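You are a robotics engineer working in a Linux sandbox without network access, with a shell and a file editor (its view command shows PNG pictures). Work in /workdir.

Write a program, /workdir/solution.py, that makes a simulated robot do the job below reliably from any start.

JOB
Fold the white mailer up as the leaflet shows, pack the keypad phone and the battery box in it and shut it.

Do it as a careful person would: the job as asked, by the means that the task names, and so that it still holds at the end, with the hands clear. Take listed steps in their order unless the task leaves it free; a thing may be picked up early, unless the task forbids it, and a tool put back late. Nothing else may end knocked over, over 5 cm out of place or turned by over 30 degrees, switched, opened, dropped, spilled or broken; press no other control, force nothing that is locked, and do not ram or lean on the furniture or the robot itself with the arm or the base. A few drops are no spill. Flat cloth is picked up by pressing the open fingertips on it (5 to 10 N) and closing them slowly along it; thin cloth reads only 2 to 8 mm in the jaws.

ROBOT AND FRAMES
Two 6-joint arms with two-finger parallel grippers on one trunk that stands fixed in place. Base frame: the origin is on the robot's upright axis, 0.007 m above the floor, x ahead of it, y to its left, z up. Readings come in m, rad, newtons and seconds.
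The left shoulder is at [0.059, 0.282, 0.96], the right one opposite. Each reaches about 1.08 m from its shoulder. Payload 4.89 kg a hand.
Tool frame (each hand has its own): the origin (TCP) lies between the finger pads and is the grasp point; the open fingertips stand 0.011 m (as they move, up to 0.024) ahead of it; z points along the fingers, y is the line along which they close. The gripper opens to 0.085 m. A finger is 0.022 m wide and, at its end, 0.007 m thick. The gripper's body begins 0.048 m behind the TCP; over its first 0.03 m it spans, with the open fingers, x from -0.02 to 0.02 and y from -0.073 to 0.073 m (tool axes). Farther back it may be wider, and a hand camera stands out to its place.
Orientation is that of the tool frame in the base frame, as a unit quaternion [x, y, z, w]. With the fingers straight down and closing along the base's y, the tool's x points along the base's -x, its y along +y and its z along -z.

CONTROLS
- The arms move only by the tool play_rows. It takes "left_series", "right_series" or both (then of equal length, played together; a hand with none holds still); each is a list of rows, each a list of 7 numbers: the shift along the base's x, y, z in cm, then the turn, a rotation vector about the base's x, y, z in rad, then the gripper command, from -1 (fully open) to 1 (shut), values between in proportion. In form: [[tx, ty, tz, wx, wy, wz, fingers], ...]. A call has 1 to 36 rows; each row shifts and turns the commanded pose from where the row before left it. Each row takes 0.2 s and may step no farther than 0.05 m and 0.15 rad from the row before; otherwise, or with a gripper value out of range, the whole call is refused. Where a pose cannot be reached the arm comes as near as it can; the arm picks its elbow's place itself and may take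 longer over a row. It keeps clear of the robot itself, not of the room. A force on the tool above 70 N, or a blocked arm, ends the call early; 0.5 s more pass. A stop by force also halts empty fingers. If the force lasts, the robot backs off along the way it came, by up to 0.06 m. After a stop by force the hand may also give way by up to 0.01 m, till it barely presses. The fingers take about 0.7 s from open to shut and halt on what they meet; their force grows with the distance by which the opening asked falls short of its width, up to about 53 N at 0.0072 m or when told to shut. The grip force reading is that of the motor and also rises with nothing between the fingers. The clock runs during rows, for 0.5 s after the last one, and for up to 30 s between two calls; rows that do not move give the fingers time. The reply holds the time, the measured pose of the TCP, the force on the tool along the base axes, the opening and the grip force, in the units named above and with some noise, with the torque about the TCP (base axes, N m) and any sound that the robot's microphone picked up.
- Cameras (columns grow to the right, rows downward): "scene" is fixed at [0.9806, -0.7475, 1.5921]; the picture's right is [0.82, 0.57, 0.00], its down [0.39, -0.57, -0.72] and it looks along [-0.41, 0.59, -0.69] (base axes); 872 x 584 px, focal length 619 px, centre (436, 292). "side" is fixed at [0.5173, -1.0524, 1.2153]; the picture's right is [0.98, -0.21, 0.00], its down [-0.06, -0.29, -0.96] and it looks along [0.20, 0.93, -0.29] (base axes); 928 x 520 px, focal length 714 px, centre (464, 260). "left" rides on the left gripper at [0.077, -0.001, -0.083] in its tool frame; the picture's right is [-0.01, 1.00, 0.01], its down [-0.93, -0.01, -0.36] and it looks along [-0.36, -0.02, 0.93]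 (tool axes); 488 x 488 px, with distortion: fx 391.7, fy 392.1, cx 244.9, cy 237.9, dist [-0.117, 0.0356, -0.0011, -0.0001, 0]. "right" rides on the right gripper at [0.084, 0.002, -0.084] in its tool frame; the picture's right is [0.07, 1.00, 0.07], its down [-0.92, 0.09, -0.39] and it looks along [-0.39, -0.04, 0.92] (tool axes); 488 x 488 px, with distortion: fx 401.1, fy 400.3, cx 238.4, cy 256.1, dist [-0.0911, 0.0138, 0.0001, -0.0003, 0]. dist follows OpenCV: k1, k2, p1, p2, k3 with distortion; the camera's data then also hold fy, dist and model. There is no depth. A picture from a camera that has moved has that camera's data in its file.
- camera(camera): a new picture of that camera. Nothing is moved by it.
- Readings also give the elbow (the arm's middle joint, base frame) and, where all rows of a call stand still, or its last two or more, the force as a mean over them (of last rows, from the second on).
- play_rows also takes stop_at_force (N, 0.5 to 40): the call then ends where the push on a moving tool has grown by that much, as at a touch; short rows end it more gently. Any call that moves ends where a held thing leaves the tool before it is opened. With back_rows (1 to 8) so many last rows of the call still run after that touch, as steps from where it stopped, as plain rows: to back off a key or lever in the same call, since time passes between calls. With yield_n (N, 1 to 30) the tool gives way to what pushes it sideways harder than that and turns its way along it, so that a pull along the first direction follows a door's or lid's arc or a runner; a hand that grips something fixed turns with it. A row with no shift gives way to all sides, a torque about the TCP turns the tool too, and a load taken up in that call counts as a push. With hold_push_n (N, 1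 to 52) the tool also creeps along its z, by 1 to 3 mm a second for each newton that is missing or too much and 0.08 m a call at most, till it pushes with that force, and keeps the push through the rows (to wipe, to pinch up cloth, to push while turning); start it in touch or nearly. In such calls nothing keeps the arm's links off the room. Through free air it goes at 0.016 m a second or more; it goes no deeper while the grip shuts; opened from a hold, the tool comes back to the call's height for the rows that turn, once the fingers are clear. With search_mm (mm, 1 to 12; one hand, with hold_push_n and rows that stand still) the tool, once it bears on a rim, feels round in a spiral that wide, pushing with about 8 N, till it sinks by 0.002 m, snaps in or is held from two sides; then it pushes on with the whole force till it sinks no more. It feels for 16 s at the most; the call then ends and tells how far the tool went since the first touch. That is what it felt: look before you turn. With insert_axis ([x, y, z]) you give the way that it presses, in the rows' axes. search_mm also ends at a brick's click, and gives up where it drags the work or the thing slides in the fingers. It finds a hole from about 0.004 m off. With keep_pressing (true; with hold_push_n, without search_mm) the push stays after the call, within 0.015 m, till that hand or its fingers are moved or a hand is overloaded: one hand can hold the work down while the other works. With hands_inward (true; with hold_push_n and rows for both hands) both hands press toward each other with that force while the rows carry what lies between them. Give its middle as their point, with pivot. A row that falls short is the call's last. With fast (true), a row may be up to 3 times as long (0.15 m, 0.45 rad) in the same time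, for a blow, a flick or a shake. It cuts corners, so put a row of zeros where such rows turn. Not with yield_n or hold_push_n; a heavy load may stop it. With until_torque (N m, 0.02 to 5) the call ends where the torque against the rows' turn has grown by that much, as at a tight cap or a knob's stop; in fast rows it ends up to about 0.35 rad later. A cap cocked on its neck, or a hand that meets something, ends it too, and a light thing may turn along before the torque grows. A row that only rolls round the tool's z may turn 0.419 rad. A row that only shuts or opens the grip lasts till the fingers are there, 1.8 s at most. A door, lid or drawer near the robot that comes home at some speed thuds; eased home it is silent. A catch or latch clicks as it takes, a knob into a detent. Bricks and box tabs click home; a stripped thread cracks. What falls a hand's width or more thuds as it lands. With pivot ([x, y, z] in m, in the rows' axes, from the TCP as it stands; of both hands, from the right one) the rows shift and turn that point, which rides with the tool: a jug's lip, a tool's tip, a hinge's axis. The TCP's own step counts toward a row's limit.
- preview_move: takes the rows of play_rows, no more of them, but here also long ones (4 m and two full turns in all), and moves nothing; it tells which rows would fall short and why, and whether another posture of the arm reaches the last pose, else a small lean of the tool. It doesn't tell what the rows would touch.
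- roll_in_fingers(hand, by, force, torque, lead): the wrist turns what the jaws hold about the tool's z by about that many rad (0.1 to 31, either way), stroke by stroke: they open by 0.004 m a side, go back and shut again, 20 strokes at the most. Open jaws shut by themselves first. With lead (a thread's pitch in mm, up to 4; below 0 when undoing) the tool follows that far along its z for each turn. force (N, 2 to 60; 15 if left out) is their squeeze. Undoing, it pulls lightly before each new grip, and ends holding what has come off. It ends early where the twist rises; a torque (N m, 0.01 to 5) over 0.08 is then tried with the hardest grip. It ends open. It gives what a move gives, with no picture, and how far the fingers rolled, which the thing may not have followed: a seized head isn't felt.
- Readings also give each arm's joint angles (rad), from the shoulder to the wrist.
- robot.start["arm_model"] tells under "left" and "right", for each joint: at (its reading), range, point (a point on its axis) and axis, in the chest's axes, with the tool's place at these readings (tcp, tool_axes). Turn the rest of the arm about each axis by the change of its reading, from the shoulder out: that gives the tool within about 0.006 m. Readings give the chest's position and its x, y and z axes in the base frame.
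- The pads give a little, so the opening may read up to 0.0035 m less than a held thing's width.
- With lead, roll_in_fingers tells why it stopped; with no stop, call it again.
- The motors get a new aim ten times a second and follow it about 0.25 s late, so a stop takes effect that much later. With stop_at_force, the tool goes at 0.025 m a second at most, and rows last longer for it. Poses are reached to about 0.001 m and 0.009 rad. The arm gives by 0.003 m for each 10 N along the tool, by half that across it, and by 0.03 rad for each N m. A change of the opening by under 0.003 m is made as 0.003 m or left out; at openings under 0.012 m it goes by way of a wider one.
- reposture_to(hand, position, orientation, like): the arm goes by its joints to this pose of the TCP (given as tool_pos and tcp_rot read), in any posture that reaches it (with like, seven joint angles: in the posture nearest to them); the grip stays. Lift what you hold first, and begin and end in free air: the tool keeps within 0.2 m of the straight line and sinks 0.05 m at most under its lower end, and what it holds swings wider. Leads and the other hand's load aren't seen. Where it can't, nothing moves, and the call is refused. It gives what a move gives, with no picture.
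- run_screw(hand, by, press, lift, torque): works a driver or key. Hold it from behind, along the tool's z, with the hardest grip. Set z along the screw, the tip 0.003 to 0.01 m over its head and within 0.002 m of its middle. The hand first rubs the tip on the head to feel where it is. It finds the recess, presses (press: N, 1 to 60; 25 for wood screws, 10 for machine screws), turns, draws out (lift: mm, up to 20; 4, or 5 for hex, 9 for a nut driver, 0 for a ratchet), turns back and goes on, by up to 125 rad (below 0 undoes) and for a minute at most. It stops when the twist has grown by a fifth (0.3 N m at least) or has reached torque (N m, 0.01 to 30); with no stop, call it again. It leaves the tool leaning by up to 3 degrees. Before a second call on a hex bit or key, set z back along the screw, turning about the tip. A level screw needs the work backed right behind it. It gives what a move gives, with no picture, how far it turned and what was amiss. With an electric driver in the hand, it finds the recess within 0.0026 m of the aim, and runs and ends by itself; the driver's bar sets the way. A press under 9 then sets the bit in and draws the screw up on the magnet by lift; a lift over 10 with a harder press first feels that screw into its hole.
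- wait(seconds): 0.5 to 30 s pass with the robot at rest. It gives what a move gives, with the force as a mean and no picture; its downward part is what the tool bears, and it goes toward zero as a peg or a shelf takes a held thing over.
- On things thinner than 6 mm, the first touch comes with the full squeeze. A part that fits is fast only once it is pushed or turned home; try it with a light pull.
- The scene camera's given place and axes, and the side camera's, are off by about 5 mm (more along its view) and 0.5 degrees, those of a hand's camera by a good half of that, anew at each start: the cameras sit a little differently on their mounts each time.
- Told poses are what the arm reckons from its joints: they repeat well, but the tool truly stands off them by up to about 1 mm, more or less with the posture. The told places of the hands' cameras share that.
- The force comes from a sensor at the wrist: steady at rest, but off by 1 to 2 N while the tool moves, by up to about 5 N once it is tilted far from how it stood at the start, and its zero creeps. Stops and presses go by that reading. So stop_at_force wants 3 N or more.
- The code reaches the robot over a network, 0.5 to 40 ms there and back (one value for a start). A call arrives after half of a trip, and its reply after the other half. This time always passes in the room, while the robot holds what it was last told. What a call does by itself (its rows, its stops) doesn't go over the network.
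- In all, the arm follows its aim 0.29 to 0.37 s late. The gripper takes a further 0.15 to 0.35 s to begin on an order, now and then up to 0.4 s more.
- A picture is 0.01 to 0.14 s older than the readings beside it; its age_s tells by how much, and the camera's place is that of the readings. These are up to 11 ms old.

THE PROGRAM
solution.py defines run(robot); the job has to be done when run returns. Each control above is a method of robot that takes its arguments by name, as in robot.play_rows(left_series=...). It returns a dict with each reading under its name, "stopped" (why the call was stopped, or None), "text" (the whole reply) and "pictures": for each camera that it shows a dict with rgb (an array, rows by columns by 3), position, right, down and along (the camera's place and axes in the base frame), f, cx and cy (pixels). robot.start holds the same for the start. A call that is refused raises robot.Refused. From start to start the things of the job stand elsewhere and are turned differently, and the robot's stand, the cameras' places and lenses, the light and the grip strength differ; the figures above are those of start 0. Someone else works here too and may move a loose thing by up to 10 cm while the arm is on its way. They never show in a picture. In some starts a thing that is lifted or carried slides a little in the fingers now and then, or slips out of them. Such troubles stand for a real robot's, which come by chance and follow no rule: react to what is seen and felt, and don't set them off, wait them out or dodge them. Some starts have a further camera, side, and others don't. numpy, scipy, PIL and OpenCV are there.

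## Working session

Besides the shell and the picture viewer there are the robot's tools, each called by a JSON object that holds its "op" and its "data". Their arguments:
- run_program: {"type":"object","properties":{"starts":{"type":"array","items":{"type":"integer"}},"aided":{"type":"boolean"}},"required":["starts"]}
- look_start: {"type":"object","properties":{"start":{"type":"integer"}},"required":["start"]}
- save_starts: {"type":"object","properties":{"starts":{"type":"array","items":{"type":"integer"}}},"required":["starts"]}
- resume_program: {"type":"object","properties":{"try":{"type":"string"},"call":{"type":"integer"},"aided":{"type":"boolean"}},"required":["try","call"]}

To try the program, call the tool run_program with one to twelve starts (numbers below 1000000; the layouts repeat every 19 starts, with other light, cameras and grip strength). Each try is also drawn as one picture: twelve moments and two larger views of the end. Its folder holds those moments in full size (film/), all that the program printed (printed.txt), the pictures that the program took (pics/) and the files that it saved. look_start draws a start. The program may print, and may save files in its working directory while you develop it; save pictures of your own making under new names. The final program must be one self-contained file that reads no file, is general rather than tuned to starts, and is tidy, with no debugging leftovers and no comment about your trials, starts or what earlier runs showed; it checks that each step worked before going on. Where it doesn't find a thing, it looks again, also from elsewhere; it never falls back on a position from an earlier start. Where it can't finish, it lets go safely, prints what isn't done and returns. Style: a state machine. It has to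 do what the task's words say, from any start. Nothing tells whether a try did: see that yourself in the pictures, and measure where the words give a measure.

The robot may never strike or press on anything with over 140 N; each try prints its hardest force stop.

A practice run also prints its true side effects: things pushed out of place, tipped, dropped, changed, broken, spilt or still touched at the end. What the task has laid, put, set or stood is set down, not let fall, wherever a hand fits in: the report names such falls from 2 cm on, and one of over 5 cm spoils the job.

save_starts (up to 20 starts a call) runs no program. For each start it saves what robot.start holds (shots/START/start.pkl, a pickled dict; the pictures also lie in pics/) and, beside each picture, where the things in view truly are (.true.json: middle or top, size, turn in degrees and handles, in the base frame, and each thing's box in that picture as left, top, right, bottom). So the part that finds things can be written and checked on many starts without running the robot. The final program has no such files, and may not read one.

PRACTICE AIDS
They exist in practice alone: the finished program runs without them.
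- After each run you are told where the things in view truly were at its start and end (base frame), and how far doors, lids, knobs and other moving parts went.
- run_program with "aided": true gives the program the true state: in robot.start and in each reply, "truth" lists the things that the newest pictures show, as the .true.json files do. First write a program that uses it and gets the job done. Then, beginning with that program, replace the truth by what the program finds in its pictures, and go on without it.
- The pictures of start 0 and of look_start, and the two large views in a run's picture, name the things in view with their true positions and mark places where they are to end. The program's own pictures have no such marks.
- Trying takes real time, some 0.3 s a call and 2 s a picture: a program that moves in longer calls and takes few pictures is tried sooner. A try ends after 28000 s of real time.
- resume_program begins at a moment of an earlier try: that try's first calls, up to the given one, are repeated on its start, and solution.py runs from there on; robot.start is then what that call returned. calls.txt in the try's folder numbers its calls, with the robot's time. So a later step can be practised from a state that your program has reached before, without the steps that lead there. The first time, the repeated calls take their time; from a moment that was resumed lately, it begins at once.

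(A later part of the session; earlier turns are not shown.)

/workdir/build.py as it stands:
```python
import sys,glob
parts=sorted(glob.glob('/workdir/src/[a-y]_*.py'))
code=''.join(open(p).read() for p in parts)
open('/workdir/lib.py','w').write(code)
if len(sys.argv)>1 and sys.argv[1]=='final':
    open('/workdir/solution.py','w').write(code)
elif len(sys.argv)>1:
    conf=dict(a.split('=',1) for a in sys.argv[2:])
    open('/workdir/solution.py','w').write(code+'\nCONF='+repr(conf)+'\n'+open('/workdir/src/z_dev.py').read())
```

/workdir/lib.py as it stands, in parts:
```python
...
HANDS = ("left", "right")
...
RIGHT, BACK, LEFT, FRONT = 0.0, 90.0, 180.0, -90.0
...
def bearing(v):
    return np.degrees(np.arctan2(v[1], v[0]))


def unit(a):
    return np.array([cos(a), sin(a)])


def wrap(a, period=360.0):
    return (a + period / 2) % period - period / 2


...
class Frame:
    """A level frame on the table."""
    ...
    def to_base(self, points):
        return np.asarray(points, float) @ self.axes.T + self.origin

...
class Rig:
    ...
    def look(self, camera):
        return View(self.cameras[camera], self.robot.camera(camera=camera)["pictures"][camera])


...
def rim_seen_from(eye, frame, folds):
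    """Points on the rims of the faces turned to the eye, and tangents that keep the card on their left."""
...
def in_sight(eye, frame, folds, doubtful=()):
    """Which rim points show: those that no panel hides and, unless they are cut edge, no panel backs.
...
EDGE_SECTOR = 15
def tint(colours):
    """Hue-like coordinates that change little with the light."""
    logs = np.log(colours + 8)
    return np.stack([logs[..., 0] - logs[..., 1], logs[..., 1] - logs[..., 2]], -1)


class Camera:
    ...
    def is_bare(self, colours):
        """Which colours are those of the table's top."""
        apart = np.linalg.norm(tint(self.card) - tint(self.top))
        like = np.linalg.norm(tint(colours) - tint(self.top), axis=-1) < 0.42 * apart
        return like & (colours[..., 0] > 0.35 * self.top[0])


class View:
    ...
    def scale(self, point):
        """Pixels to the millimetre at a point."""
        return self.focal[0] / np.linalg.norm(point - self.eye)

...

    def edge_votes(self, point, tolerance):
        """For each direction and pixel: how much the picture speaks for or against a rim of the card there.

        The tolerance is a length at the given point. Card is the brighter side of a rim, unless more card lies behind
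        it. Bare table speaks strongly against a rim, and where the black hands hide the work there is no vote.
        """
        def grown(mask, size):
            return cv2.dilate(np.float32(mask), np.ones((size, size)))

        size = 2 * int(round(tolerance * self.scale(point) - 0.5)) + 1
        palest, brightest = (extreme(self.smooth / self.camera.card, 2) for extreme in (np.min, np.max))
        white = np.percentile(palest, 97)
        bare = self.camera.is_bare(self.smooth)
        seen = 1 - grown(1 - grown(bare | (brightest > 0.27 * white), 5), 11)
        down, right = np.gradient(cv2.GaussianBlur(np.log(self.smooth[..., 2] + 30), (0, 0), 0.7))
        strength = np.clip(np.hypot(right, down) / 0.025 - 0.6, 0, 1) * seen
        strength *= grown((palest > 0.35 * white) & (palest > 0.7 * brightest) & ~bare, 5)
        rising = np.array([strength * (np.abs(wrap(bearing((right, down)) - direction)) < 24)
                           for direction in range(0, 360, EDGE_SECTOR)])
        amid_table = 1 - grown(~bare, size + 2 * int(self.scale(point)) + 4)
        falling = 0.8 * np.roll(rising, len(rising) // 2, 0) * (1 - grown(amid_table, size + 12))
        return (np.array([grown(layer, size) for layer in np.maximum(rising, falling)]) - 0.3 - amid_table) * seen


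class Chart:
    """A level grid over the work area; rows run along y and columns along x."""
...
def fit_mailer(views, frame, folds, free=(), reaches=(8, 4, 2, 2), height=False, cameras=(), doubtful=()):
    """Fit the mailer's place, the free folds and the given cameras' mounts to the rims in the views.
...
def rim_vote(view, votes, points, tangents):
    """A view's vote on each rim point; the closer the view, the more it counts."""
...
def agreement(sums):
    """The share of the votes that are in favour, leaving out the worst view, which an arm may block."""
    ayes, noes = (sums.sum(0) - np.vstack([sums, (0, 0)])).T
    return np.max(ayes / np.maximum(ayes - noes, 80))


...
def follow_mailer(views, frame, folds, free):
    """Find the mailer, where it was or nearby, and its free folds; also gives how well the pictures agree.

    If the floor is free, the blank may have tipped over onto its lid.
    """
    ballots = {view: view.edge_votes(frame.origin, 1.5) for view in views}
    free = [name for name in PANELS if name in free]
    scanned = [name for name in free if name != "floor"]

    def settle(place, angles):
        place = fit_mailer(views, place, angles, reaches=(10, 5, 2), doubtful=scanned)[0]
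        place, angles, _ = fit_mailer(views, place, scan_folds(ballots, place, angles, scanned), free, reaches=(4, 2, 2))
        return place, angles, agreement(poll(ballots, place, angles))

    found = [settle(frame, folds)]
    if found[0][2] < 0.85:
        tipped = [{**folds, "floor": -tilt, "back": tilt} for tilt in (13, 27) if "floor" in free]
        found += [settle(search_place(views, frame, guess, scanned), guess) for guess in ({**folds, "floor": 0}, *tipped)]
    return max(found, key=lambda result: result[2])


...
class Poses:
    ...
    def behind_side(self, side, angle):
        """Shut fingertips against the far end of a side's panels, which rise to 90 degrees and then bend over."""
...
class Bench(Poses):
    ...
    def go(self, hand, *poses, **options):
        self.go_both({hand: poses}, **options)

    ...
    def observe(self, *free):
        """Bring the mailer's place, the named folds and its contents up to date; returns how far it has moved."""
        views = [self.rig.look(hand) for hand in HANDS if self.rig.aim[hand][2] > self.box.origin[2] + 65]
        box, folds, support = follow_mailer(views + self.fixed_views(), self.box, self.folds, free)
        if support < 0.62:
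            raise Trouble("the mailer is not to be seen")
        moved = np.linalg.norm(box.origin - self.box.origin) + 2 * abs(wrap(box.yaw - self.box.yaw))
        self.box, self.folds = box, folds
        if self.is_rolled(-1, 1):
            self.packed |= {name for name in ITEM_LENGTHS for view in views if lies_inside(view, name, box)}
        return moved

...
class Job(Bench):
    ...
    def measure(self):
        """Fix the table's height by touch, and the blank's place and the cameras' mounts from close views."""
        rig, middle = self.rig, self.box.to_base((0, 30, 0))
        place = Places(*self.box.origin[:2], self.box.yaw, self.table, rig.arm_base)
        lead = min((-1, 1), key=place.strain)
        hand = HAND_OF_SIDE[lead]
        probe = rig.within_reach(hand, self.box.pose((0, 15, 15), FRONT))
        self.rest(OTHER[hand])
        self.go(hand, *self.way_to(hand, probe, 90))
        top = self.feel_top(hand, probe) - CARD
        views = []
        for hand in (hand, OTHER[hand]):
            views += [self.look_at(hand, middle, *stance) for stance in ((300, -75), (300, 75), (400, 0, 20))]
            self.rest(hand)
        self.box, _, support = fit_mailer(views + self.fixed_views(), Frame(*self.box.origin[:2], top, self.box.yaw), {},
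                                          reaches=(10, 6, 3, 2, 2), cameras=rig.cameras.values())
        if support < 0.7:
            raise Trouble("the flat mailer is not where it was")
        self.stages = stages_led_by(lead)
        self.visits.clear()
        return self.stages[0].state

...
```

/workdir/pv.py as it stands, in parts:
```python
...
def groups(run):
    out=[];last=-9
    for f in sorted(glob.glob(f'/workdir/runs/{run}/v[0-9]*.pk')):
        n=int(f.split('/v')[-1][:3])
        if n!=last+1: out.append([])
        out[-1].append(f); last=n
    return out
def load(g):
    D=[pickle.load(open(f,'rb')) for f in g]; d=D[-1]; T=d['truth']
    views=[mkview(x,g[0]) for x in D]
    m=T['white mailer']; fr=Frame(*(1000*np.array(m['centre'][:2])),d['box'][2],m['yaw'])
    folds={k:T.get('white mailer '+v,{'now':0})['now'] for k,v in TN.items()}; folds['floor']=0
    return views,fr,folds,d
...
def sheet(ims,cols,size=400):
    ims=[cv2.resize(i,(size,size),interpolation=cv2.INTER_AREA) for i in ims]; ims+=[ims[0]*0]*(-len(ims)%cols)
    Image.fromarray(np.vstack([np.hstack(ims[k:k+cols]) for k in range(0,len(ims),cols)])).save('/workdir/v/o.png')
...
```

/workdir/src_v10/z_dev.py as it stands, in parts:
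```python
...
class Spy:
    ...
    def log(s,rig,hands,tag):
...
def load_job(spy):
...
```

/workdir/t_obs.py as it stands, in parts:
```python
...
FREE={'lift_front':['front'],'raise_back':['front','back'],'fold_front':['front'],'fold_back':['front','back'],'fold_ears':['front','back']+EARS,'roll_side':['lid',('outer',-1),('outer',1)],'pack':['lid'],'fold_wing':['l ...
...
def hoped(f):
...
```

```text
truly, at the end (base frame, m): white mailer left wall top middle [0.575, 0.066, 0.805], turned to 93.3 degrees (shut 90.0, open 0.0); white mailer right wall top middle [0.545, -0.111, 0.805], turned to 92.4 degrees (shut 90.0, open 0.0); white mailer left outer wall middle [0.576, 0.07, 0.775], turned to 89.5 degrees (shut 90.0, open 0.0); white mailer right outer wall middle [0.545, -0.115, 0.775], turned to 89.5 degrees (shut 90.0, open 0.0); white mailer left lid wing middle [0.574, 0.057, 0.781], turned to 94.0 degrees (shut 90.0, open 0.0); white mailer right lid wing middle [0.548, -0.102, 0.781], turned to 92.8 degrees (shut 90.0, open 0.0); white mailer left inner wall middle [0.574, 0.063, 0.775], turned to 86.0 degrees (shut 90.0, open 0.0); white mailer right inner wall middle [0.546, -0.108, 0.775], turned to 86.9 degrees (shut 90.0, open 0.0); white mailer lid middle [0.561, -0.023, 0.802], turned to 91.5 degrees (shut 90.0, open 0.0); white mailer front wall middle [0.506, -0.013, 0.775], turned to 89.3 degrees (shut 90.0, open 0.0); white mailer tuck flap middle [0.509, -0.014, 0.774], turned to 88.1 degrees (shut 90.0, open 0.0); white mailer back wall middle [0.613, -0.031, 0.775], turned to 91.1 degrees (shut 90.0, open 0.0); light switch rocker middle [0.856, 0.362, 1.197], turned to 7.0 degrees (shut -7.0, open 7.0); leaflet middle [0.928, 0.074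, 0.877], turned -50.0 degrees
truly, parts that move: white mailer left lid wing turns from 90 (shut) to 0 (open) degrees: 0 at the start, 0 to 162.3 on the way, 94 at the end; white mailer left back ear turns from 90 (shut) to 0 (open) degrees: 0 at the start, -17.7 to 157.2 on the way, 89.5 at the end; white mailer right inner wall turns from 90 (shut) to 0 (open) degrees: 0 at the start, 0 to 111.7 on the way, 86.9 at the end; white mailer right lid wing turns from 90 (shut) to 0 (open) degrees: 0 at the start, 0 to 160.6 on the way, 92.8 at the end; white mailer right back ear turns from 90 (shut) to 0 (open) degrees: 0 at the start, -17.7 to 160.8 on the way, 89.5 at the end; white mailer left inner wall turns from 90 (shut) to 0 (open) degrees: 0 at the start, 0 to 106.4 on the way, 86 at the end; white mailer right wall top turns from 90 (shut) to 0 (open) degrees: 0 at the start, 0 to 93.7 on the way, 92.4 at the end; white mailer left wall top turns from 90 (shut) to 0 (open) degrees: 0 at the start, 0 to 98.2 on the way, 93.3 at the end

start 56: the program ran to its end; ended at 845 s after 406 calls; force stops 0; side effects: none; picture: runs/076_start56/film.png
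truly, at the start (base frame, m): white mailer middle [0.678, -0.005, 0.734], turned -23.0 degrees; keypad phone middle [0.376, 0.291, 0.74], turned -64.0 degrees; white mailer inside top [0.68, -0.001, 0.736], turned -23.0 degrees; battery box middle [0.762, -0.204, 0.742], turned 90.0 degrees; white mailer left lid wing middle [0.646, 0.188, 0.734], turned to 0.0 degrees (shut 90.0, open 0.0); white mailer left front ear middle [0.542, -0.037, 0.734], turned to -0.0 degrees (shut 90.0, open 0.0); white mailer tuck flap middle [0.772, 0.22, 0.734], turned to -0.0 degrees (shut 90.0, open 0.0); white mailer front wall middle [0.646, -0.082, 0.734], turned to 0.0 degrees (shut 90.0, open 0.0); light switch rocker middle [0.851, 0.603, 1.186], turned to 7.0 degrees (shut -7.0, open 7.0); white mailer lid middle [0.742, 0.148, 0.734], turned to -0.0 degrees (shut 90.0, open 0.0); white mailer left outer wall middle [0.565, 0.042, 0.734], turned to -0.0 degrees (shut 90.0, open 0.0); white mailer left back ear middle [0.605, 0.114, 0.734], turned to 0.0 degrees (shut 90.0, open 0.0); white mailer left wall top middle [0.534, 0.055, 0.734], turned to 0.0 degrees (shut 90.0, open 0.0); white mailer right front ear middle [0.752, -0.125, 0.734], turned to -0.0 degrees (shut 90.0, open 0.0); white mailer left inner wall middle [0.505, 0.067, 0.734], turned to 0.0 degrees (shut 90.0, open 0.0); leaflet middle [0.982, 0.232, 0.866], turned -57.0 degrees
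truly, at the end (base frame, m): white mailer right wall top middle [0.608, 0.028, 0.794], turned to 88.8 degrees (shut 90.0, open 0.0); white mailer left wall top middle [0.637, 0.206, 0.793], turned to 93.6 degrees (shut 90.0, open 0.0); white mailer right outer wall middle [0.607, 0.025, 0.764], turned to 89.5 degrees (shut 90.0, open 0.0); white mailer right lid wing middle [0.61, 0.037, 0.77], turned to 93.1 degrees (shut 90.0, open 0.0); white mailer left outer wall middle [0.638, 0.209, 0.764], turned to 89.5 degrees (shut 90.0, open 0.0); white mailer left lid wing middle [0.637, 0.196, 0.77], turned to 94.3 degrees (shut 90.0, open 0.0); white mailer right inner wall middle [0.609, 0.032, 0.765], turned to 90.5 degrees (shut 90.0, open 0.0); white mailer left inner wall middle [0.637, 0.202, 0.764], turned to 85.6 degrees (shut 90.0, open 0.0); white mailer lid middle [0.623, 0.117, 0.791], turned to 91.4 degrees (shut 90.0, open 0.0); white mailer front wall middle [0.569, 0.126, 0.764], turned to 89.3 degrees (shut 90.0, open 0.0); white mailer tuck flap middle [0.572, 0.125, 0.763], turned to 88.1 degrees (shut 90.0, open 0.0); white mailer back wall middle [0.675, 0.108, 0.764], turned to 91.1 degrees (shut 90.0, open 0.0); light switch rocker middle [0.851, 0.603, 1.186], turned to 7.0 degrees (shut -7.0, open 7.0); leaflet middle [0.982, 0.232, 0.866], turned -57.0 degrees
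truly, parts that move: white mailer left lid wing turns from 90 (shut) to 0 (open) degrees: 0 at the start, 0 to 163.1 on the way, 94.3 at the end; white mailer left front ear turns from 90 (shut) to 0 (open) degrees: -0 at the start, -22.3 to 159.4 on the way, 89.5 at the end; white mailer tuck flap turns from 90 (shut) to 0 (open) degrees: -0 at the start, -0.8 to 120.1 on the way, 88.1 at the end; white mailer front wall turns from 90 (shut) to 0 (open) degrees: 0 at the start, 0 to 144.4 on the way, 89.3 at the end; light switch rocker turns from -7 (shut) to 7 (open) degrees: 7 at the start, 7 to 7 on the way, 7 at the end; white mailer lid turns from 90 (shut) to 0 (open) degrees: -0 at the start, -44.3 to 91.5 on the way, 91.4 at the end; white mailer left outer wall turns from 90 (shut) to 0 (open) degrees: -0 at the start, -0.1 to 90.5 on the way, 89.5 at the end; white mailer left back ear turns from 90 (shut) to 0 (open) degrees: 0 at the start, -19.9 to 161.3 on the way, 89.5 at the end

start 57: the program ran to its end; ended at 902 s after 427 calls; force stops 0; side effects: none; picture: runs/076_start57/film.png
truly, at the start (base frame, m): white mailer middle [0.677, 0.086, 0.734], turned -141.0 degrees; keypad phone middle [0.943, -0.157, 0.741], turned -34.0 degrees; white mailer inside top [0.68, 0.083, 0.736], turned -141.0 degrees; battery box middle [0.655, 0.3, 0.742], turned 172.0 degrees; white mailer left front ear middle [0.714, 0.222, 0.734], turned to -0.0 degrees (shut 90.0, open 0.0); white mailer front wall middle [0.625, 0.151, 0.734], turned to 0.0 degrees (shut 90.0, open 0.0); white mailer right lid wing middle [0.702, -0.108, 0.734], turned to 0.0 degrees (shut 90.0, open 0.0); white mailer left outer wall middle [0.773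, 0.164, 0.734], turned to -0.0 degrees (shut 90.0, open 0.0); white mailer right back ear middle [0.641, -0.049, 0.734], turned to 0.0 degrees (shut 90.0, open 0.0); white mailer left wall top middle [0.798, 0.185, 0.734], turned to 0.0 degrees (shut 90.0, open 0.0); white mailer left inner wall middle [0.823, 0.205, 0.734], turned to 0.0 degrees (shut 90.0, open 0.0); white mailer right front ear middle [0.537, 0.078, 0.734], turned to -0.0 degrees (shut 90.0, open 0.0); white mailer tuck flap middle [0.831, -0.103, 0.734], turned to -0.0 degrees (shut 90.0, open 0.0); white mailer lid middle [0.782, -0.042, 0.734], turned to -0.0 degrees (shut 90.0, open 0.0); white mailer right inner wall middle [0.531, -0.032, 0.734], turned to -0.0 degrees (shut 90.0, open 0.0); white mailer right wall top middle [0.557, -0.012, 0.734], turned to -0.0 degrees (shut 90.0, open 0.0)
truly, at the end (base frame, m): white mailer middle [0.618, 0.087, 0.734], turned -95.0 degrees; white mailer right wall top middle [0.609, -0.002, 0.793], turned to 88.9 degrees (shut 90.0, open 0.0); white mailer left wall top middle [0.626, 0.177, 0.793], turned to 93.4 degrees (shut 90.0, open 0.0); white mailer left front ear middle [0.596, 0.18, 0.763], turned to 89.5 degrees (shut 90.0, open 0.0); white mailer right outer wall middle [0.609, -0.006, 0.764], turned to 89.5 degrees (shut 90.0, open 0.0); white mailer left outer wall middle [0.626, 0.181, 0.764], turned to 89.5 degrees (shut 90.0, open 0.0); white mailer left lid wing middle [0.626, 0.168, 0.769], turned to 93.1 degrees (shut 90.0, open 0.0); white mailer right lid wing middle [0.611, 0.007, 0.769], turned to 93.8 degrees (shut 90.0, open 0.0); white mailer right inner wall middle [0.61, 0.001, 0.764], turned to 90.4 degrees (shut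 90.0, open 0.0); white mailer left inner wall middle [0.626, 0.173, 0.764], turned to 85.9 degrees (shut 90.0, open 0.0); white mailer lid middle [0.618, 0.087, 0.791], turned to 91.5 degrees (shut 90.0, open 0.0); white mailer front wall middle [0.564, 0.093, 0.763], turned to 89.3 degrees (shut 90.0, open 0.0); white mailer tuck flap middle [0.567, 0.092, 0.762], turned to 88.1 degrees (shut 90.0, open 0.0); white mailer back wall middle [0.671, 0.082, 0.764], turned to 91.1 degrees (shut 90.0, open 0.0)
truly, parts that move: white mailer left front ear turns from 90 (shut) to 0 (open) degrees: -0 at the start, -24 to 162.6 on the way, 89.5 at the end; white mailer front wall turns from 90 (shut) to 0 (open) degrees: 0 at the start, 0 to 145 on the way, 89.3 at the end; white mailer right lid wing turns from 90 (shut) to 0 (open) degrees: 0 at the start, 0 to 162.1 on the way, 93.8 at the end; white mailer left outer wall turns from 90 (shut) to 0 (open) degrees: -0 at the start, -0.1 to 90.5 on the way, 89.5 at the end; white mailer right back ear turns from 90 (shut) to 0 (open) degrees: 0 at the start, -17 to 162 on the way, 89.5 at the end; white mailer left wall top turns from 90 (shut) to 0 (open) degrees: 0 at the start, 0 to 98.3 on the way, 93.4 at the end; white mailer left inner wall turns from 90 (shut) to 0 (open) degrees: 0 at the start, 0 to 109.6 on the way, 85.9 at the end; white mailer right front ear turns from 90 (shut) to 0 (open) degrees: -0 at the start, -24 to 159.7 on the way, 89.5 at the end

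start 48: the program ran to its end; ended at 388 s after 179 calls; force stops 0; side effects: none; picture: runs/076_start48/film.png
truly, at the start (base frame, m): white mailer middle [0.727, 0.19, 0.749], turned 101.0 degrees; keypad phone middle [0.957, -0.03, 0.755], turned 146.0 degrees; white mailer inside top [0.723, 0.189, 0.75], turned 101.0 degrees; battery box middle [0.507, 0.475, 0.756], turned 99.0 degrees; white mailer right lid wing middle [0.544, 0.259, 0.749], turned to 0.0 degrees (shut 90.0, open 0.0); white mailer right back ear middle [0.624, 0.285, 0.749], turned to 0.0 degrees (shut 90.0, open 0.0); white mailer left lid wing middle [0.585, 0.056, 0.749], turned to 0.0 degrees (shut 90.0, open 0.0); white mailer right inner wall middle [0.69, 0.375, 0.749], turned to 0.0 degrees (shut 90.0, open 0.0); white mailer tuck flap middle [0.488, 0.142, 0.749], turned to -0.0 degrees (shut 90.0, open 0.0); white mailer right wall top middle [0.696, 0.343, 0.749], turned to 0.0 degrees (shut 90.0, open 0.0); white mailer lid middle [0.565, 0.158, 0.749], turned to -0.0 degrees (shut 90.0, open 0.0); white mailer right outer wall middle [0.703, 0.311, 0.749], turned to -0.0 degrees (shut 90.0, open 0.0); white mailer left back ear middle [0.669, 0.062, 0.749], turned to 0.0 degrees (shut 90.0, open 0.0); white mailer back wall middle [0.645, 0.174, 0.749], turned to -0.0 degrees (shut 90.0, open 0.0); white mailer left inner wall middle [0.764, 0.006, 0.749], turned to 0.0 degrees (shut 90.0, open 0.0); white mailer left wall top middle [0.758, 0.037, 0.749], turned to 0.0 degrees (shut 90.0, open 0.0)
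truly, at the end (base frame, m): white mailer middle [0.63, 0.144, 0.749], turned -102.0 degrees; keypad phone middle [0.957, -0.03, 0.755], turned 146.0 degrees; white mailer inside top [0.634, 0.143, 0.75], turned -102.0 degrees; battery box middle [0.507, 0.475, 0.756], turned 99.0 degrees; white mailer left front ear middle [0.596, 0.268, 0.776], turned to -6.4 degrees (shut 90.0, open 0.0)
truly, parts that move: white mailer right lid wing turns from 90 (shut) to 0 (open) degrees: 0 at the start, 0 to 0.1 on the way, 0.1 at the end; white mailer right back ear turns from 90 (shut) to 0 (open) degrees: 0 at the start, -17.1 to 0.1 on the way, -5.1 at the end; white mailer left lid wing turns from 90 (shut) to 0 (open) degrees: 0 at the start, 0 to 0.2 on the way, 0.2 at the end; white mailer right inner wall turns from 90 (shut) to 0 (open) degrees: 0 at the start, 0 to 0 on the way, -0 at the end; white mailer tuck flap turns from 90 (shut) to 0 (open) degrees: -0 at the start, -0 to 1.4 on the way, 1.2 at the end; white mailer right wall top turns from 90 (shut) to 0 (open) degrees: 0 at the start, 0 to 0 on the way, 0 at the end; white mailer lid turns from 90 (shut) to 0 (open) degrees: -0 at the start, -0 to 7.9 on the way, 1.4 at the end; white mailer right outer wall turns from 90 (shut) to 0 (open) degrees: -0 at the start, -0 to 2.2 on the way, 0 at the end
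```

```bash
cd /workdir; ./sm 076_start48 | tail -14; grep -E '^[a-z_]+: |Not done|!!' runs/076*/log.txt | grep -v start48 | cut -c1-170; grep -c 'folded, packed' runs/076*/log.txt | tr '\n' ' '
```

```text
drag_blank 34 | 0.99 [-1.2 2.8] -0.5 > plan [667.4 145.2 749.3] -177 () ['c15'] [627. 145.] -102 
slide_blank 48 | 0.97 [-1.2 2.9] -0.5 | 0.99 [2.5 1.1] 0.2 > plan [629.6 142.4 749.3] -102 () [] [630. 142.] -102 
measure 64 
lift_front 83 | 0.99 [ 0. -0.2] 0.3 | 0.99 [-0. -0.1] 0.3 F=33/33 
raise_back 102 | 0.99 [-0.8 -0.8] -0.4 F=32/33 B=27/27 
fold_front 116 | 0.95 [-0.3 -0.5] -0.2 F=83/84 
fold_back 125 | 0.53 [-0.5 0.5] -0.2 F=83/84 B=83/83 fold_back: the mailer is not to be seen 
recover 142 | 0.54 [-0.5 0.5] -0.2 B=83/83 L=0/1 recover: the mailer is not to be seen 
recover 148 | 0.53 [-0.5 0.5] -0.2 B=83/83 L=0/1 recover: the mailer is not to be seen 
recover 154 | 0.54 [-0.5 0.5] -0.2 B=83/83 L=0/1 recover: the mailer is not to be seen 
recover 160 | 0.54 [-0.5 0.5] -0.2 B=83/83 L=0/1 recover: the mailer is not to be seen 
recover 166 | 0.54 [-0.5 0.5] -0.2 B=83/83 L=0/1 recover: the mailer is not to be seen 
recover 172 | 0.54 [-0.5 0.5] -0.2 B=83/83 L=0/1 recover: the mailer is not to be seen 
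give_up 178 Not done: fold back, fold ears, fold ears, roll side, roll side, pack, pack, fold wing, fold wing, fold flap, tuck flap, press lid real 570 06:51:38 runs/076_start39/log.txt:> obs sup 0.96 2.6s err [-0.8 -0.8] 0.1 L=84/87 T=107/93!! battery box phone
runs/076_start40/log.txt:> obs sup 0.94 2.6s err [-0.5  0. ] -0.1 L=83/86 T=109/93!! phone battery box
runs/076_start41/log.txt:> obs sup 0.94 2.8s err [-1.4 -0.3] 0.1 L=87/88 T=106/92!! phone battery box
runs/076_start42/log.txt:> obs sup 0.89 3.0s err [ 0.5 -1.1] 0.6 L=88/86 T=108/93!! phone battery box
runs/076_start43/log.txt:> obs sup 0.93 2.6s err [0.3 0.5] -0.3 L=85/87 T=108/92!! phone battery box
runs/076_start44/log.txt:pack: a hand did not get through: stopped in row 6 (right hand): the force on the tool changed by as much as was asked; the commanded pose now li
runs/076_start45/log.txt:> obs sup 0.88 2.6s err [ 0.2 -0.7] 0.2 L=84/86 T=109/93!! battery box phone
runs/076_start55/log.txt:> obs sup 0.96 2.6s err [ 0.3 -1.3] 0.5 L=88/88 T=108/92!! phone battery box
runs/076_start56/log.txt:roll_side: the fingers have not shut on the wall's three layers
runs/076_start56/log.txt:> obs sup 0.96 2.6s err [ 0.1 -1.8] -0.5 L=88/87 T=109/93!! battery box phone
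runs/076_start57/log.txt:> obs sup 0.76 6.6s err [-0.9 -0.9] -0.1 L=87/86 T=108/93!! phone battery box
runs/076_start39/log.txt:1 runs/076_start40/log.txt:1 runs/076_start41/log.txt:1 runs/076_start42/log.txt:1 runs/076_start43/log.txt:1 runs/076_start44/log.txt:1 runs/076_start45/log.txt:1 runs/076_start46/log.txt:1 runs/076_start48/log.txt:0 runs/076_start55/log.txt:1 runs/076_start56/log.txt:1 runs/076_start57/log.txt:1 
```

```bash
cd /workdir && cat t_see.py; python3 t_see.py 076_start48:147; grep -B12 -A2 'three layers' runs/076_start56/log.txt | cut -c1-200
```

```text
from pv import *
ims=[]
for a in sys.argv[1:]:
    views,tf,folds,d=load(group_at(*a.split(':'))); print(a,d['state'],[v.name for v in views])
    ims+=[voted(v,tf,folds) for v in views if v.name!='side']
    ims+=[ims[0]*0]*(-len(ims)%3)
sheet(ims,3,440)
076_start48:147 recover ['left', 'right', 'scene', 'side']
#155 t379 square_back_wall R(189,114,122) e(-1,-1,0) F(-2,0,0) box(-2,1,2 0/0) F=90 B=84 L=1 rw=1
#156 t382 raise_flat_side L(-45,-42,57) e(0,1,0) F(1,0,-1) w3 R(205,-84,10) e(0,-1,0) F(2,1,0) box(-1,4,16 0/15) F=90 B=80
#157 t384 raise_flat_side R(205,-49,10) e(0,-1,0) F(2,1,-1)
#158 t385 raise_flat_side L(-45,-53,30) e(0,1,0) F(1,1,0) w3 box(-3,3,2 1/0) B=80 ro=6 rt=2 ri=2
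#159 t391 raise_flat_side R(47,9,76) e(0,-1,0) F(2,2,-1) box(-2,1,2 0/0) B=74 L=-0 lbe=93 rbe=89 lo=1 ro=29
#160 t393 raise_flat_side R(77,11,72) e(0,-1,0) F(2,2,0) w64 ri=-2
#161 t394 raise_flat_side R(77,11,55) e(0,-1,0) F(2,1,0) w64
#162 t397 roll_side R(75,11,29) e(-1,-1,0) F(1,2,0) w38
#163 t399 roll_side R(81,11,27) e(0,-1,0) F(1,2,0) w28
#164 t400 roll_side R(85,12,28) e(0,0,0) F(1,1,-1) w20
#165 t402 roll_side R(88,11,31) e(0,-1,1) F(2,2,-1) w14
#166 t403 roll_side R(90,11,33) e(0,-1,1) F(2,1,-1) w7 rfe=90
roll_side: the fingers have not shut on the wall's three layers
== recover 166
#167 t405 withdraw R(90,11,32) e(0,-1,0) F(2,1,-1) w21
```

View /workdir/v/o.png

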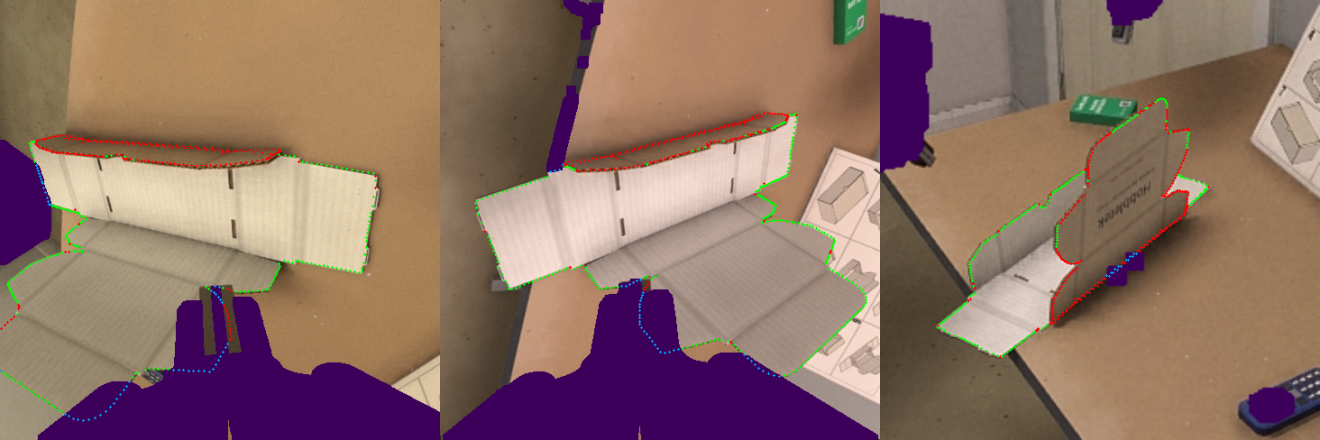

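```bash
cd /workdir
nproc; for r in runs/06[34]_start* runs/076*; do echo -n "$(basename $r | sed 's/_start/:/') $(grep -o 'obs sup [0-9.]*' $r/log.txt | awk '{print $3}' | sort -n | head -2 | tr '\n' ' ')| "; done; echo; for r in runs/06[34]_start* runs/076*; do grep -hE '(roll_side|raise_flat_side) [LR]\(-?4[3-7],-5[0-9],(29|30|31)\)' $r/log.txt | grep -o 'box([^)]*).*o=[0-9]*' | sed 's/ [FBL]=[-0-9]*//g' | tr '\n' ' '; done | fold -w 200
```

```text
2
063:1 0.82 0.86 | 063:10 0.78 0.78 | 063:11 0.79 0.82 | 063:12 0.67 0.71 | 063:13 0.84 0.85 | 063:15 0.62 0.69 | 063:17 0.80 0.81 | 063:18 0.74 0.81 | 063:3 0.80 0.82 | 063:4 0.78 0.85 | 063:6 0.83 0.92 | 063:9 0.88 0.92 | 064:19 0.92 0.92 | 064:20 0.85 0.90 | 064:22 0.87 0.88 | 064:24 0.85 0.86 | 064:25 0.89 0.90 | 064:26 0.92 0.92 | 064:27 0.94 0.95 | 064:29 0.83 0.84 | 064:31 0.91 0.92 | 064:32 0.92 0.92 | 064:35 0.70 0.72 | 064:36 0.73 0.76 | 076:39 0.91 0.91 | 076:40 0.86 0.91 | 076:41 0.88 0.92 | 076:42 0.71 0.73 | 076:43 0.87 0.90 | 076:44 0.89 0.90 | 076:45 0.76 0.88 | 076:46 0.85 0.91 | 076:48 0.53 0.53 | 076:55 0.91 0.92 | 076:56 0.83 0.88 | 076:57 0.67 0.71 | 
box(-1,1,2 1/0) ro=8 box(-2,2,2 1/1) ro=8 box(0,2,1 -1/0) lo=9 box(-2,2,1 1/0) ro=8 box(-2,2,2 1/1) ro=8 box(1,2,1 -1/0) lo=8 box(-2,1,2 1/0) ro=8 box(-2,1,2 1/0) ro=8 box(1,2,2 -1/0) lo=8 box(-2,1,3 
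1/0) ro=8 box(1,1,3 -1/0) lo=8 box(1,2,3 -1/0) lo=8 box(-1,1,3 1/0) ro=9 box(-1,1,2 1/1) lo=1 ro=7 box(0,1,2 -1/0) lo=8 box(3,1,1 -1/0) lo=8 box(-1,1,1 1/0) ro=9 box(-1,2,2 1/0) ro=8 box(2,1,2 -1/0) l
o=9 box(-3,0,2 1/0) ro=9 box(2,2,3 -1/0) lo=8 box(-3,1,1 1/0) ro=8 box(1,1,2 -1/0) lo=8 box(3,3,3 -1/0) lo=8 box(-1,1,2 1/0) ro=8 box(-1,1,2 1/0) ro=9 box(2,2,1 -1/0) lo=8 box(-2,1,2 1/0) ro=8 box(2,1
,2 -1/0) lo=8 box(0,2,2 1/0) ro=8 box(-3,2,2 1/0) ro=8 box(1,2,2 -1/0) lo=8 box(-2,1,2 1/0) ro=8 box(0,2,3 -1/1) lo=8 box(-1,2,2 0/1) ro=7 box(0,2,2 -1/0) lo=8 box(-1,1,2 1/0) ro=8 box(1,2,2 -1/0) lo=
8 box(-1,2,2 1/0) ro=8 box(0,2,3 -1/1) lo=8 box(-1,1,1 1/0) ro=8 box(1,1,2 -1/0) lo=8 box(2,2,2 -1/0) lo=8 box(-1,1,2 1/0) ro=8 box(-2,2,2 1/0) ro=8 box(2,1,2 -1/0) lo=8 box(4,2,3 -1/0) lo=8 box(-2,1,
3 1/0) ro=8 box(-2,2,2 1/0) ro=9 box(0,2,3 -1/0) lo=8 box(2,1,2 -1/0) lo=8 box(0,1,2 1/0) ro=9 box(2,1,1 -1/0) lo=8 box(-2,1,2 1/1) ro=8 box(-1,3,1 1/0) ro=8 box(0,1,2 -1/1) lo=8 box(-2,1,2 1/0) ro=8 
box(0,2,2 -1/0) lo=9 box(-1,2,2 1/0) ro=8 box(1,1,3 -1/0) lo=8 box(-3,3,2 1/0) ro=6 box(0,0,2 -1/0) lo=9 box(-2,1,2 1/0) ro=8 box(1,1,2 -1/1) lo=8 
```

```bash
cd /workdir && cat > t_vote.py <<'E'
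from pv import *
exec(open('t_obs.py').read().split('rng=')[0].split('import time,lib')[1])
def variants(self,point,tolerance=1.5):
    def grown(mask, size): return cv2.dilate(np.float32(mask), np.ones((size, size)))
    size = 2 * int(round(tolerance * self.scale(point) - 0.5)) + 1
    palest, brightest = (extreme(self.smooth / self.camera.card, 2) for extreme in (np.min, np.max))
    white = np.percentile(palest, 97); bare = self.camera.is_bare(self.smooth)
    seen = 1 - grown(1 - grown(bare | (brightest > 0.27 * white), 5), 11)
    down, right = np.gradient(cv2.GaussianBlur(np.log(self.smooth[..., 2] + 30), (0, 0), 0.7))
    g=np.hypot(right, down); raw = np.clip(g / 0.025 - 0.6, 0, 1) * seen
    near=grown((palest > 0.35 * white) & (palest > 0.7 * brightest) & ~bare, 5); ang=bearing((right, down))
    dirs=np.array([np.abs(wrap(ang - d)) < 24 for d in range(0, 360, EDGE_SECTOR)])
    big=size + 2 * int(self.scale(point)) + 4; rel=self.smooth[...,0]/self.camera.top[0]/white; out=[]
    for lit,floor,smooth in((0,0,9),(0,.3,.02),(.7,.3,9),(.7,.6,9),(.7,.6,.025),(.8,.6,.025)):
        rising=dirs*(raw*np.maximum(near,floor)); amid=1-grown(~(bare&(rel>lit)&(g<smooth)),big)
        falling = 0.8 * np.roll(rising, len(rising) // 2, 0) * (1 - grown(amid, size + 12))
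        out.append((np.array([grown(l, size) for l in np.maximum(rising, falling)]) - 0.3 - amid) * seen)
    return out
R=[]
for run in sys.argv[2:]:
  done=set()
  for g in groups(run):
    try: views,tf,folds,d=load(g)
    except KeyError: continue
    if views[-1].name in HANDS or d['state'] not in FREE or d['state'] in done: continue
    done.add(d['state'])
    if len(done)%2: views=[v for v in views if v.name!='side']
    tf=fit_mailer(views,tf,folds,reaches=(3,2))[0]; V={v:variants(v,tf.origin) for v in views}
    S=[(tf,folds),(tf,{**folds,**hoped(folds)})]+[(Frame(*tf.to_base((*(r*unit(a)),0)),tf.yaw+t),folds) for r,a,t in((12,40,2),(12,220,-2),(25,130,5),(40,300,-8))]
    res=np.zeros((6,len(S),len(views),2))
    for i,(fr,f) in enumerate(S):
        for j,v in enumerate(views):
            u=in_sight(v.eye,fr,f); P=[p[u] for p in rim_seen_from(v.eye,fr,f)]
            for k,votes in enumerate(V[v]): c=rim_vote(v,votes,*P); res[k,i,j]=c[c>0].sum(),c[c<0].sum()
    R.append((run,d['state'],np.array([[agreement(x) for x in r] for r in res]),res.sum((2,3))))
pickle.dump(R,open(sys.argv[1],'wb'))
E
export OMP_NUM_THREADS=1; (python3 t_vote.py /tmp/r1.pk 076_start48 063_start15 064_start35 076_start42 063_start18 076_start39 >/tmp/o1 2>&1 &) ; (python3 t_vote.py /tmp/r2.pk 076_start57 064_start36 076_start45 063_start10 063_start4 >/tmp/o2 2>&1 &)
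cat > exp.py <<'E'
def experiment(spy):
    job=load_job(spy); rig=job.rig; side=1; hand='right'
    rig.aim['left'][6]=0; rig.aim['right'][6]=0
    spy.log(rig,HANDS,'at')
    for a in np.linspace(13, 169, 18)[1:11]:
        job.go(hand,job.behind_side(side,a),speed=100); rig.look('right')
E
python3 build.py dev load=076_start56:150 n=158 exp=exp.py; ls runs/076_start56/s1[45]*
```

```text
runs/076_start56/s150_check.pkl
runs/076_start56/s150_roll_side.pkl
```

{"op": "resume_program", "data": {"try": "076_start56", "call": 158, "aided": true}}

```text
start 56: the program ran to its end; ended at 396 s after 20 calls; force stops 0; side effects: mailer front is still touched; mailer right inner is still touched; picture: runs/077_start56/film.png
truly, at the start (base frame, m): white mailer middle [0.678, -0.005, 0.734], turned -23.0 degrees; keypad phone middle [0.376, 0.291, 0.74], turned -64.0 degrees; white mailer inside top [0.68, -0.001, 0.736], turned -23.0 degrees; battery box middle [0.762, -0.204, 0.742], turned 90.0 degrees; white mailer left lid wing middle [0.646, 0.188, 0.734], turned to 0.0 degrees (shut 90.0, open 0.0); white mailer left front ear middle [0.542, -0.037, 0.734], turned to -0.0 degrees (shut 90.0, open 0.0); white mailer tuck flap middle [0.772, 0.22, 0.734], turned to -0.0 degrees (shut 90.0, open 0.0); white mailer front wall middle [0.646, -0.082, 0.734], turned to 0.0 degrees (shut 90.0, open 0.0); light switch rocker middle [0.851, 0.603, 1.186], turned to 7.0 degrees (shut -7.0, open 7.0); white mailer lid middle [0.742, 0.148, 0.734], turned to -0.0 degrees (shut 90.0, open 0.0); white mailer left outer wall middle [0.565, 0.042, 0.734], turned to -0.0 degrees (shut 90.0, open 0.0); white mailer left back ear middle [0.605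, 0.114, 0.734], turned to 0.0 degrees (shut 90.0, open 0.0); white mailer left wall top middle [0.534, 0.055, 0.734], turned to 0.0 degrees (shut 90.0, open 0.0); white mailer right front ear middle [0.752, -0.125, 0.734], turned to -0.0 degrees (shut 90.0, open 0.0); white mailer left inner wall middle [0.505, 0.067, 0.734], turned to 0.0 degrees (shut 90.0, open 0.0); leaflet middle [0.982, 0.232, 0.866], turned -57.0 degrees
truly, at the end (base frame, m): white mailer middle [0.638, 0.134, 0.738], turned -82.0 degrees; keypad phone middle [0.376, 0.291, 0.74], turned -64.0 degrees; white mailer inside top [0.642, 0.134, 0.739], turned -82.0 degrees; battery box middle [0.762, -0.204, 0.742], turned 90.0 degrees; white mailer left front ear middle [0.596, 0.217, 0.77], turned to 92.2 degrees (shut 90.0, open 0.0); white mailer front wall middle [0.585, 0.126, 0.771], turned to 85.9 degrees (shut 90.0, open 0.0); white mailer right inner wall middle [0.658, 0.042, 0.833], turned to 0.2 degrees (shut 90.0, open 0.0); white mailer right wall top middle [0.656, 0.041, 0.8], turned to 1.6 degrees (shut 90.0, open 0.0); white mailer right front ear middle [0.62, 0.043, 0.77], turned to 95.7 degrees (shut 90.0, open 0.0); white mailer left back ear middle [0.663, 0.226, 0.768], turned to 94.0 degrees (shut 90.0, open 0.0); white mailer left outer wall middle [0.621, 0.255, 0.739], turned to 1.0 degrees (shut 90.0, open 0.0); white mailer right outer wall middle [0.653, 0.041, 0.768], turned to 89.3 degrees (shut 90.0, open 0.0); white mailer back wall middle [0.699, 0.142, 0.763], turned to 79.6 degrees (shut 90.0, open 0.0); white mailer left wall top middle [0.616, 0.288, 0.739], turned to 1.1 degrees (shut 90.0, open 0.0); white mailer right back ear middle [0.688, 0.05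, 0.768], turned to 89.9 degrees (shut 90.0, open 0.0); white mailer right lid wing middle [0.732, 0.042, 0.843], turned to 1.4 degrees (shut 90.0, open 0.0)
truly, parts that move: white mailer left lid wing turns from 90 (shut) to 0 (open) degrees: 0 at the start, 0 to 0.2 on the way, 0.2 at the end; white mailer left front ear turns from 90 (shut) to 0 (open) degrees: -0 at the start, -22.3 to 159.4 on the way, 92.2 at the end; white mailer tuck flap turns from 90 (shut) to 0 (open) degrees: -0 at the start, -0 to 1 on the way, 0.9 at the end; white mailer front wall turns from 90 (shut) to 0 (open) degrees: 0 at the start, 0 to 144.4 on the way, 85.9 at the end; light switch rocker turns from -7 (shut) to 7 (open) degrees: 7 at the start, 7 to 7 on the way, 7 at the end; white mailer lid turns from 90 (shut) to 0 (open) degrees: -0 at the start, -0 to 8 on the way, 0.8 at the end; white mailer left outer wall turns from 90 (shut) to 0 (open) degrees: -0 at the start, -0.1 to 2.4 on the way, 1 at the end; white mailer left back ear turns from 90 (shut) to 0 (open) degrees: 0 at the start, -19.9 to 161.3 on the way, 94 at the end
```

```bash
cd /workdir && ./lg | cut -c1-200; cat /tmp/o1 /tmp/o2; cat > t_rep.py <<'E'
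import pickle,numpy as np
np.set_printoptions(suppress=True,precision=2,linewidth=200)
R=sum((pickle.load(open(f'/tmp/r{k}.pk','rb')) for k in(1,2)),[]); A=np.array([r[2] for r in R]); S=np.array([r[3] for r in R]); print(len(R))
for k in range(A.shape[1]): print(k,'true',np.percentile(A[:,k,0],[0,5,25,50]),'moved',np.percentile(A[:,k,2:].max(1),[50,95,100]),'margin',np.percentile(S[:,k,0]-S[:,k,1],[0,2,5,25]).round())
for i in np.argsort(A[:,0,0])[:5]: print(R[i][:2],A[i,:,0])
for i in np.argsort(S[:,-2,0]-S[:,-2,1])[:4]: print(R[i][:2],(S[i,:,0]-S[i,:,1]).round())
E
while pgrep -f t_vote.py >/dev/null; do sleep 5; done; python3 t_rep.py
```

```text
/workdir/runs/077_start56
begin 07:17:04
#158 t385 at L(-45,-53,30) e(0,0,0) F(1,1,0) w3 R(205,-50,10) e(0,0,0) F(2,0,-1) box(-3,3,2 1/0) F=90 B=80 L=1 lfe=92 rfe=96 lbe=94 ro=6 lt=1 rt=2 ri=2
#159 t386 experiment R(202,-45,28) e(0,-1,0) F(2,-1,-2) box(-3,4,3 2/1) lo=1 ro=13 rt=5 ri=4
#161 t388 experiment R(197,-40,46) e(1,0,0) F(3,0,-1) box(-3,4,2 1/0) ro=24 rt=8 ri=7
#163 t388 experiment lF(2,4,4) R(186,-34,62) e(-1,-1,0) F(2,-3,-2) box(-3,6,3 2/1) F=89 rbe=90 ro=32 ri=6
#165 t390 experiment lF(2,6,5) R(176,-27,77) e(0,-2,-1) F(1,-4,-3) box(-5,8,4 4/1) F=88 ro=41 rt=6 ri=5
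#167 t391 experiment lF(2,7,6) R(162,-19,89) e(1,-2,-1) F(2,-5,-3) box(-7,10,4 6/2) lo=1 ro=50 rt=6 ri=4
#169 t392 experiment lF(2,8,9) R(146,-12,99) e(0,-2,-1) F(3,-7,-3) box(-9,12,5 8/2) F=88 ro=60 rt=5 ri=4 rw=1
#171 t393 experiment lF(1,10,11) R(130,-4,107) e(1,-3,0) F(4,-8,-3) box(-13,14,5 11/3) ro=69 rt=4 ri=3
#173 t394 experiment lF(1,11,13) R(112,4,111) e(2,-3,-1) F(6,-10,-2) box(-16,17,5 14/3) F=87 ro=78 rt=3 ri=2
#175 t395 experiment lF(1,13,13) R(99,6,113) e(1,-4,0) F(6,-11,-1) box(-19,19,5 16/4) ro=84 rt=2 ri=1
#177 t396 experiment lF(1,13,12) R(90,6,113) e(1,-4,0) F(7,-12,1) box(-20,19,5 16/4) F=86 ro=89 rt=2 ri=0
real 26 07:17:30
114
0 true [0.59 0.72 0.91 0.95] moved [0.44 0.65 0.74] margin [  4.  57.  76. 117.]
1 true [0.91 0.93 0.95 0.97] moved [0.56 0.71 0.79] margin [ 64.  70.  80. 113.]
2 true [0.85 0.92 0.94 0.96] moved [0.49 0.67 0.74] margin [ 64.  72.  82. 119.]
3 true [0.88 0.92 0.95 0.97] moved [0.49 0.68 0.74] margin [ 67.  79.  83. 119.]
4 true [0.93 0.93 0.95 0.97] moved [0.56 0.71 0.79] margin [ 65.  74.  83. 113.]
5 true [0.93 0.94 0.95 0.97] moved [0.57 0.71 0.79] margin [ 65.  74.  83. 113.]
('076_start48', 'fold_back') [0.59 0.91 0.85 0.88 0.93 0.94]
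('064_start35', 'fold_ears') [0.63 0.93 0.93 0.93 0.93 0.93]
('064_start35', 'fold_front') [0.69 0.95 0.95 0.96 0.96 0.97]
('064_start35', 'pack') [0.69 0.94 0.94 0.95 0.95 0.95]
('064_start36', 'fold_ears') [0.71 0.95 0.92 0.93 0.96 0.96]
('063_start4', 'pack') [61. 65. 67. 67. 65. 65.]
('064_start35', 'fold_ears') [ 4. 64. 64. 70. 71. 71.]
('063_start10', 'pack') [77. 73. 82. 82. 73. 73.]
('076_start42', 'fold_ears') [47. 70. 72. 78. 78. 78.]
```

```bash
cd /workdir && cat > /tmp/e.py <<'E'
import sys; sys.path.insert(0,'/workdir'); from ed import *
put('c','''
    def edge_votes(self, point, tolerance):
        """For each direction and pixel: how much the picture speaks for or against a rim of the card there.

        The tolerance is a length at the given point. Card is mostly the brighter side of a rim, and in the shade it
        takes on the table's tint. Plain, lit table speaks strongly against a rim; the black hands give no vote.
        """
        def grown(mask, size):
            return cv2.dilate(np.float32(mask), np.ones((size, size)))

        size = 2 * int(round(tolerance * self.scale(point) - 0.5)) + 1
        palest, brightest = (extreme(self.smooth / self.camera.card, 2) for extreme in (np.min, np.max))
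        white = np.percentile(palest, 97)
        bare = self.camera.is_bare(self.smooth)
        seen = 1 - grown(1 - grown(bare | (brightest > 0.27 * white), 5), 11)
        down, right = np.gradient(cv2.GaussianBlur(np.log(self.smooth[..., 2] + 30), (0, 0), 0.7))
        slope, way = np.hypot(right, down) / 0.025, bearing((right, down))
        by_card = grown((palest > 0.35 * white) & (palest > 0.7 * brightest) & ~bare, 5)
        strength = np.clip(slope - 0.6, 0, 1) * seen * np.maximum(by_card, 0.6)
        rising = np.array([strength * (np.abs(wrap(way - direction)) < 24) for direction in range(0, 360, EDGE_SECTOR)])
        plain = bare & (slope < 1) & (self.smooth[..., 0] > 0.7 * white * self.camera.top[0])
        amid_table = 1 - grown(~plain, size + 2 * int(self.scale(point)) + 4)
        falling = 0.8 * np.roll(rising, len(rising) // 2, 0) * (1 - grown(amid_table, size + 12))
        return (np.array([grown(layer, size) for layer in np.maximum(rising, falling)]) - 0.3 - amid_table) * seen
''')
sub('c','if found[0][2] < 0.85:','if found[0][2] < 0.9:')
sub('g','if support < 0.62:','if support < 0.7:')
E
python3 /tmp/e.py; python3 build.py
python3 -c "
from pv import *
fs=sorted(glob.glob('runs/077_start56/v*right.pk'))
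sheet([pickle.load(open(fs[k],'rb'))['picture']['rgb'][150:450,90:390] for k in (0,2,5)],3,440)"
```

```text
(no output)
```

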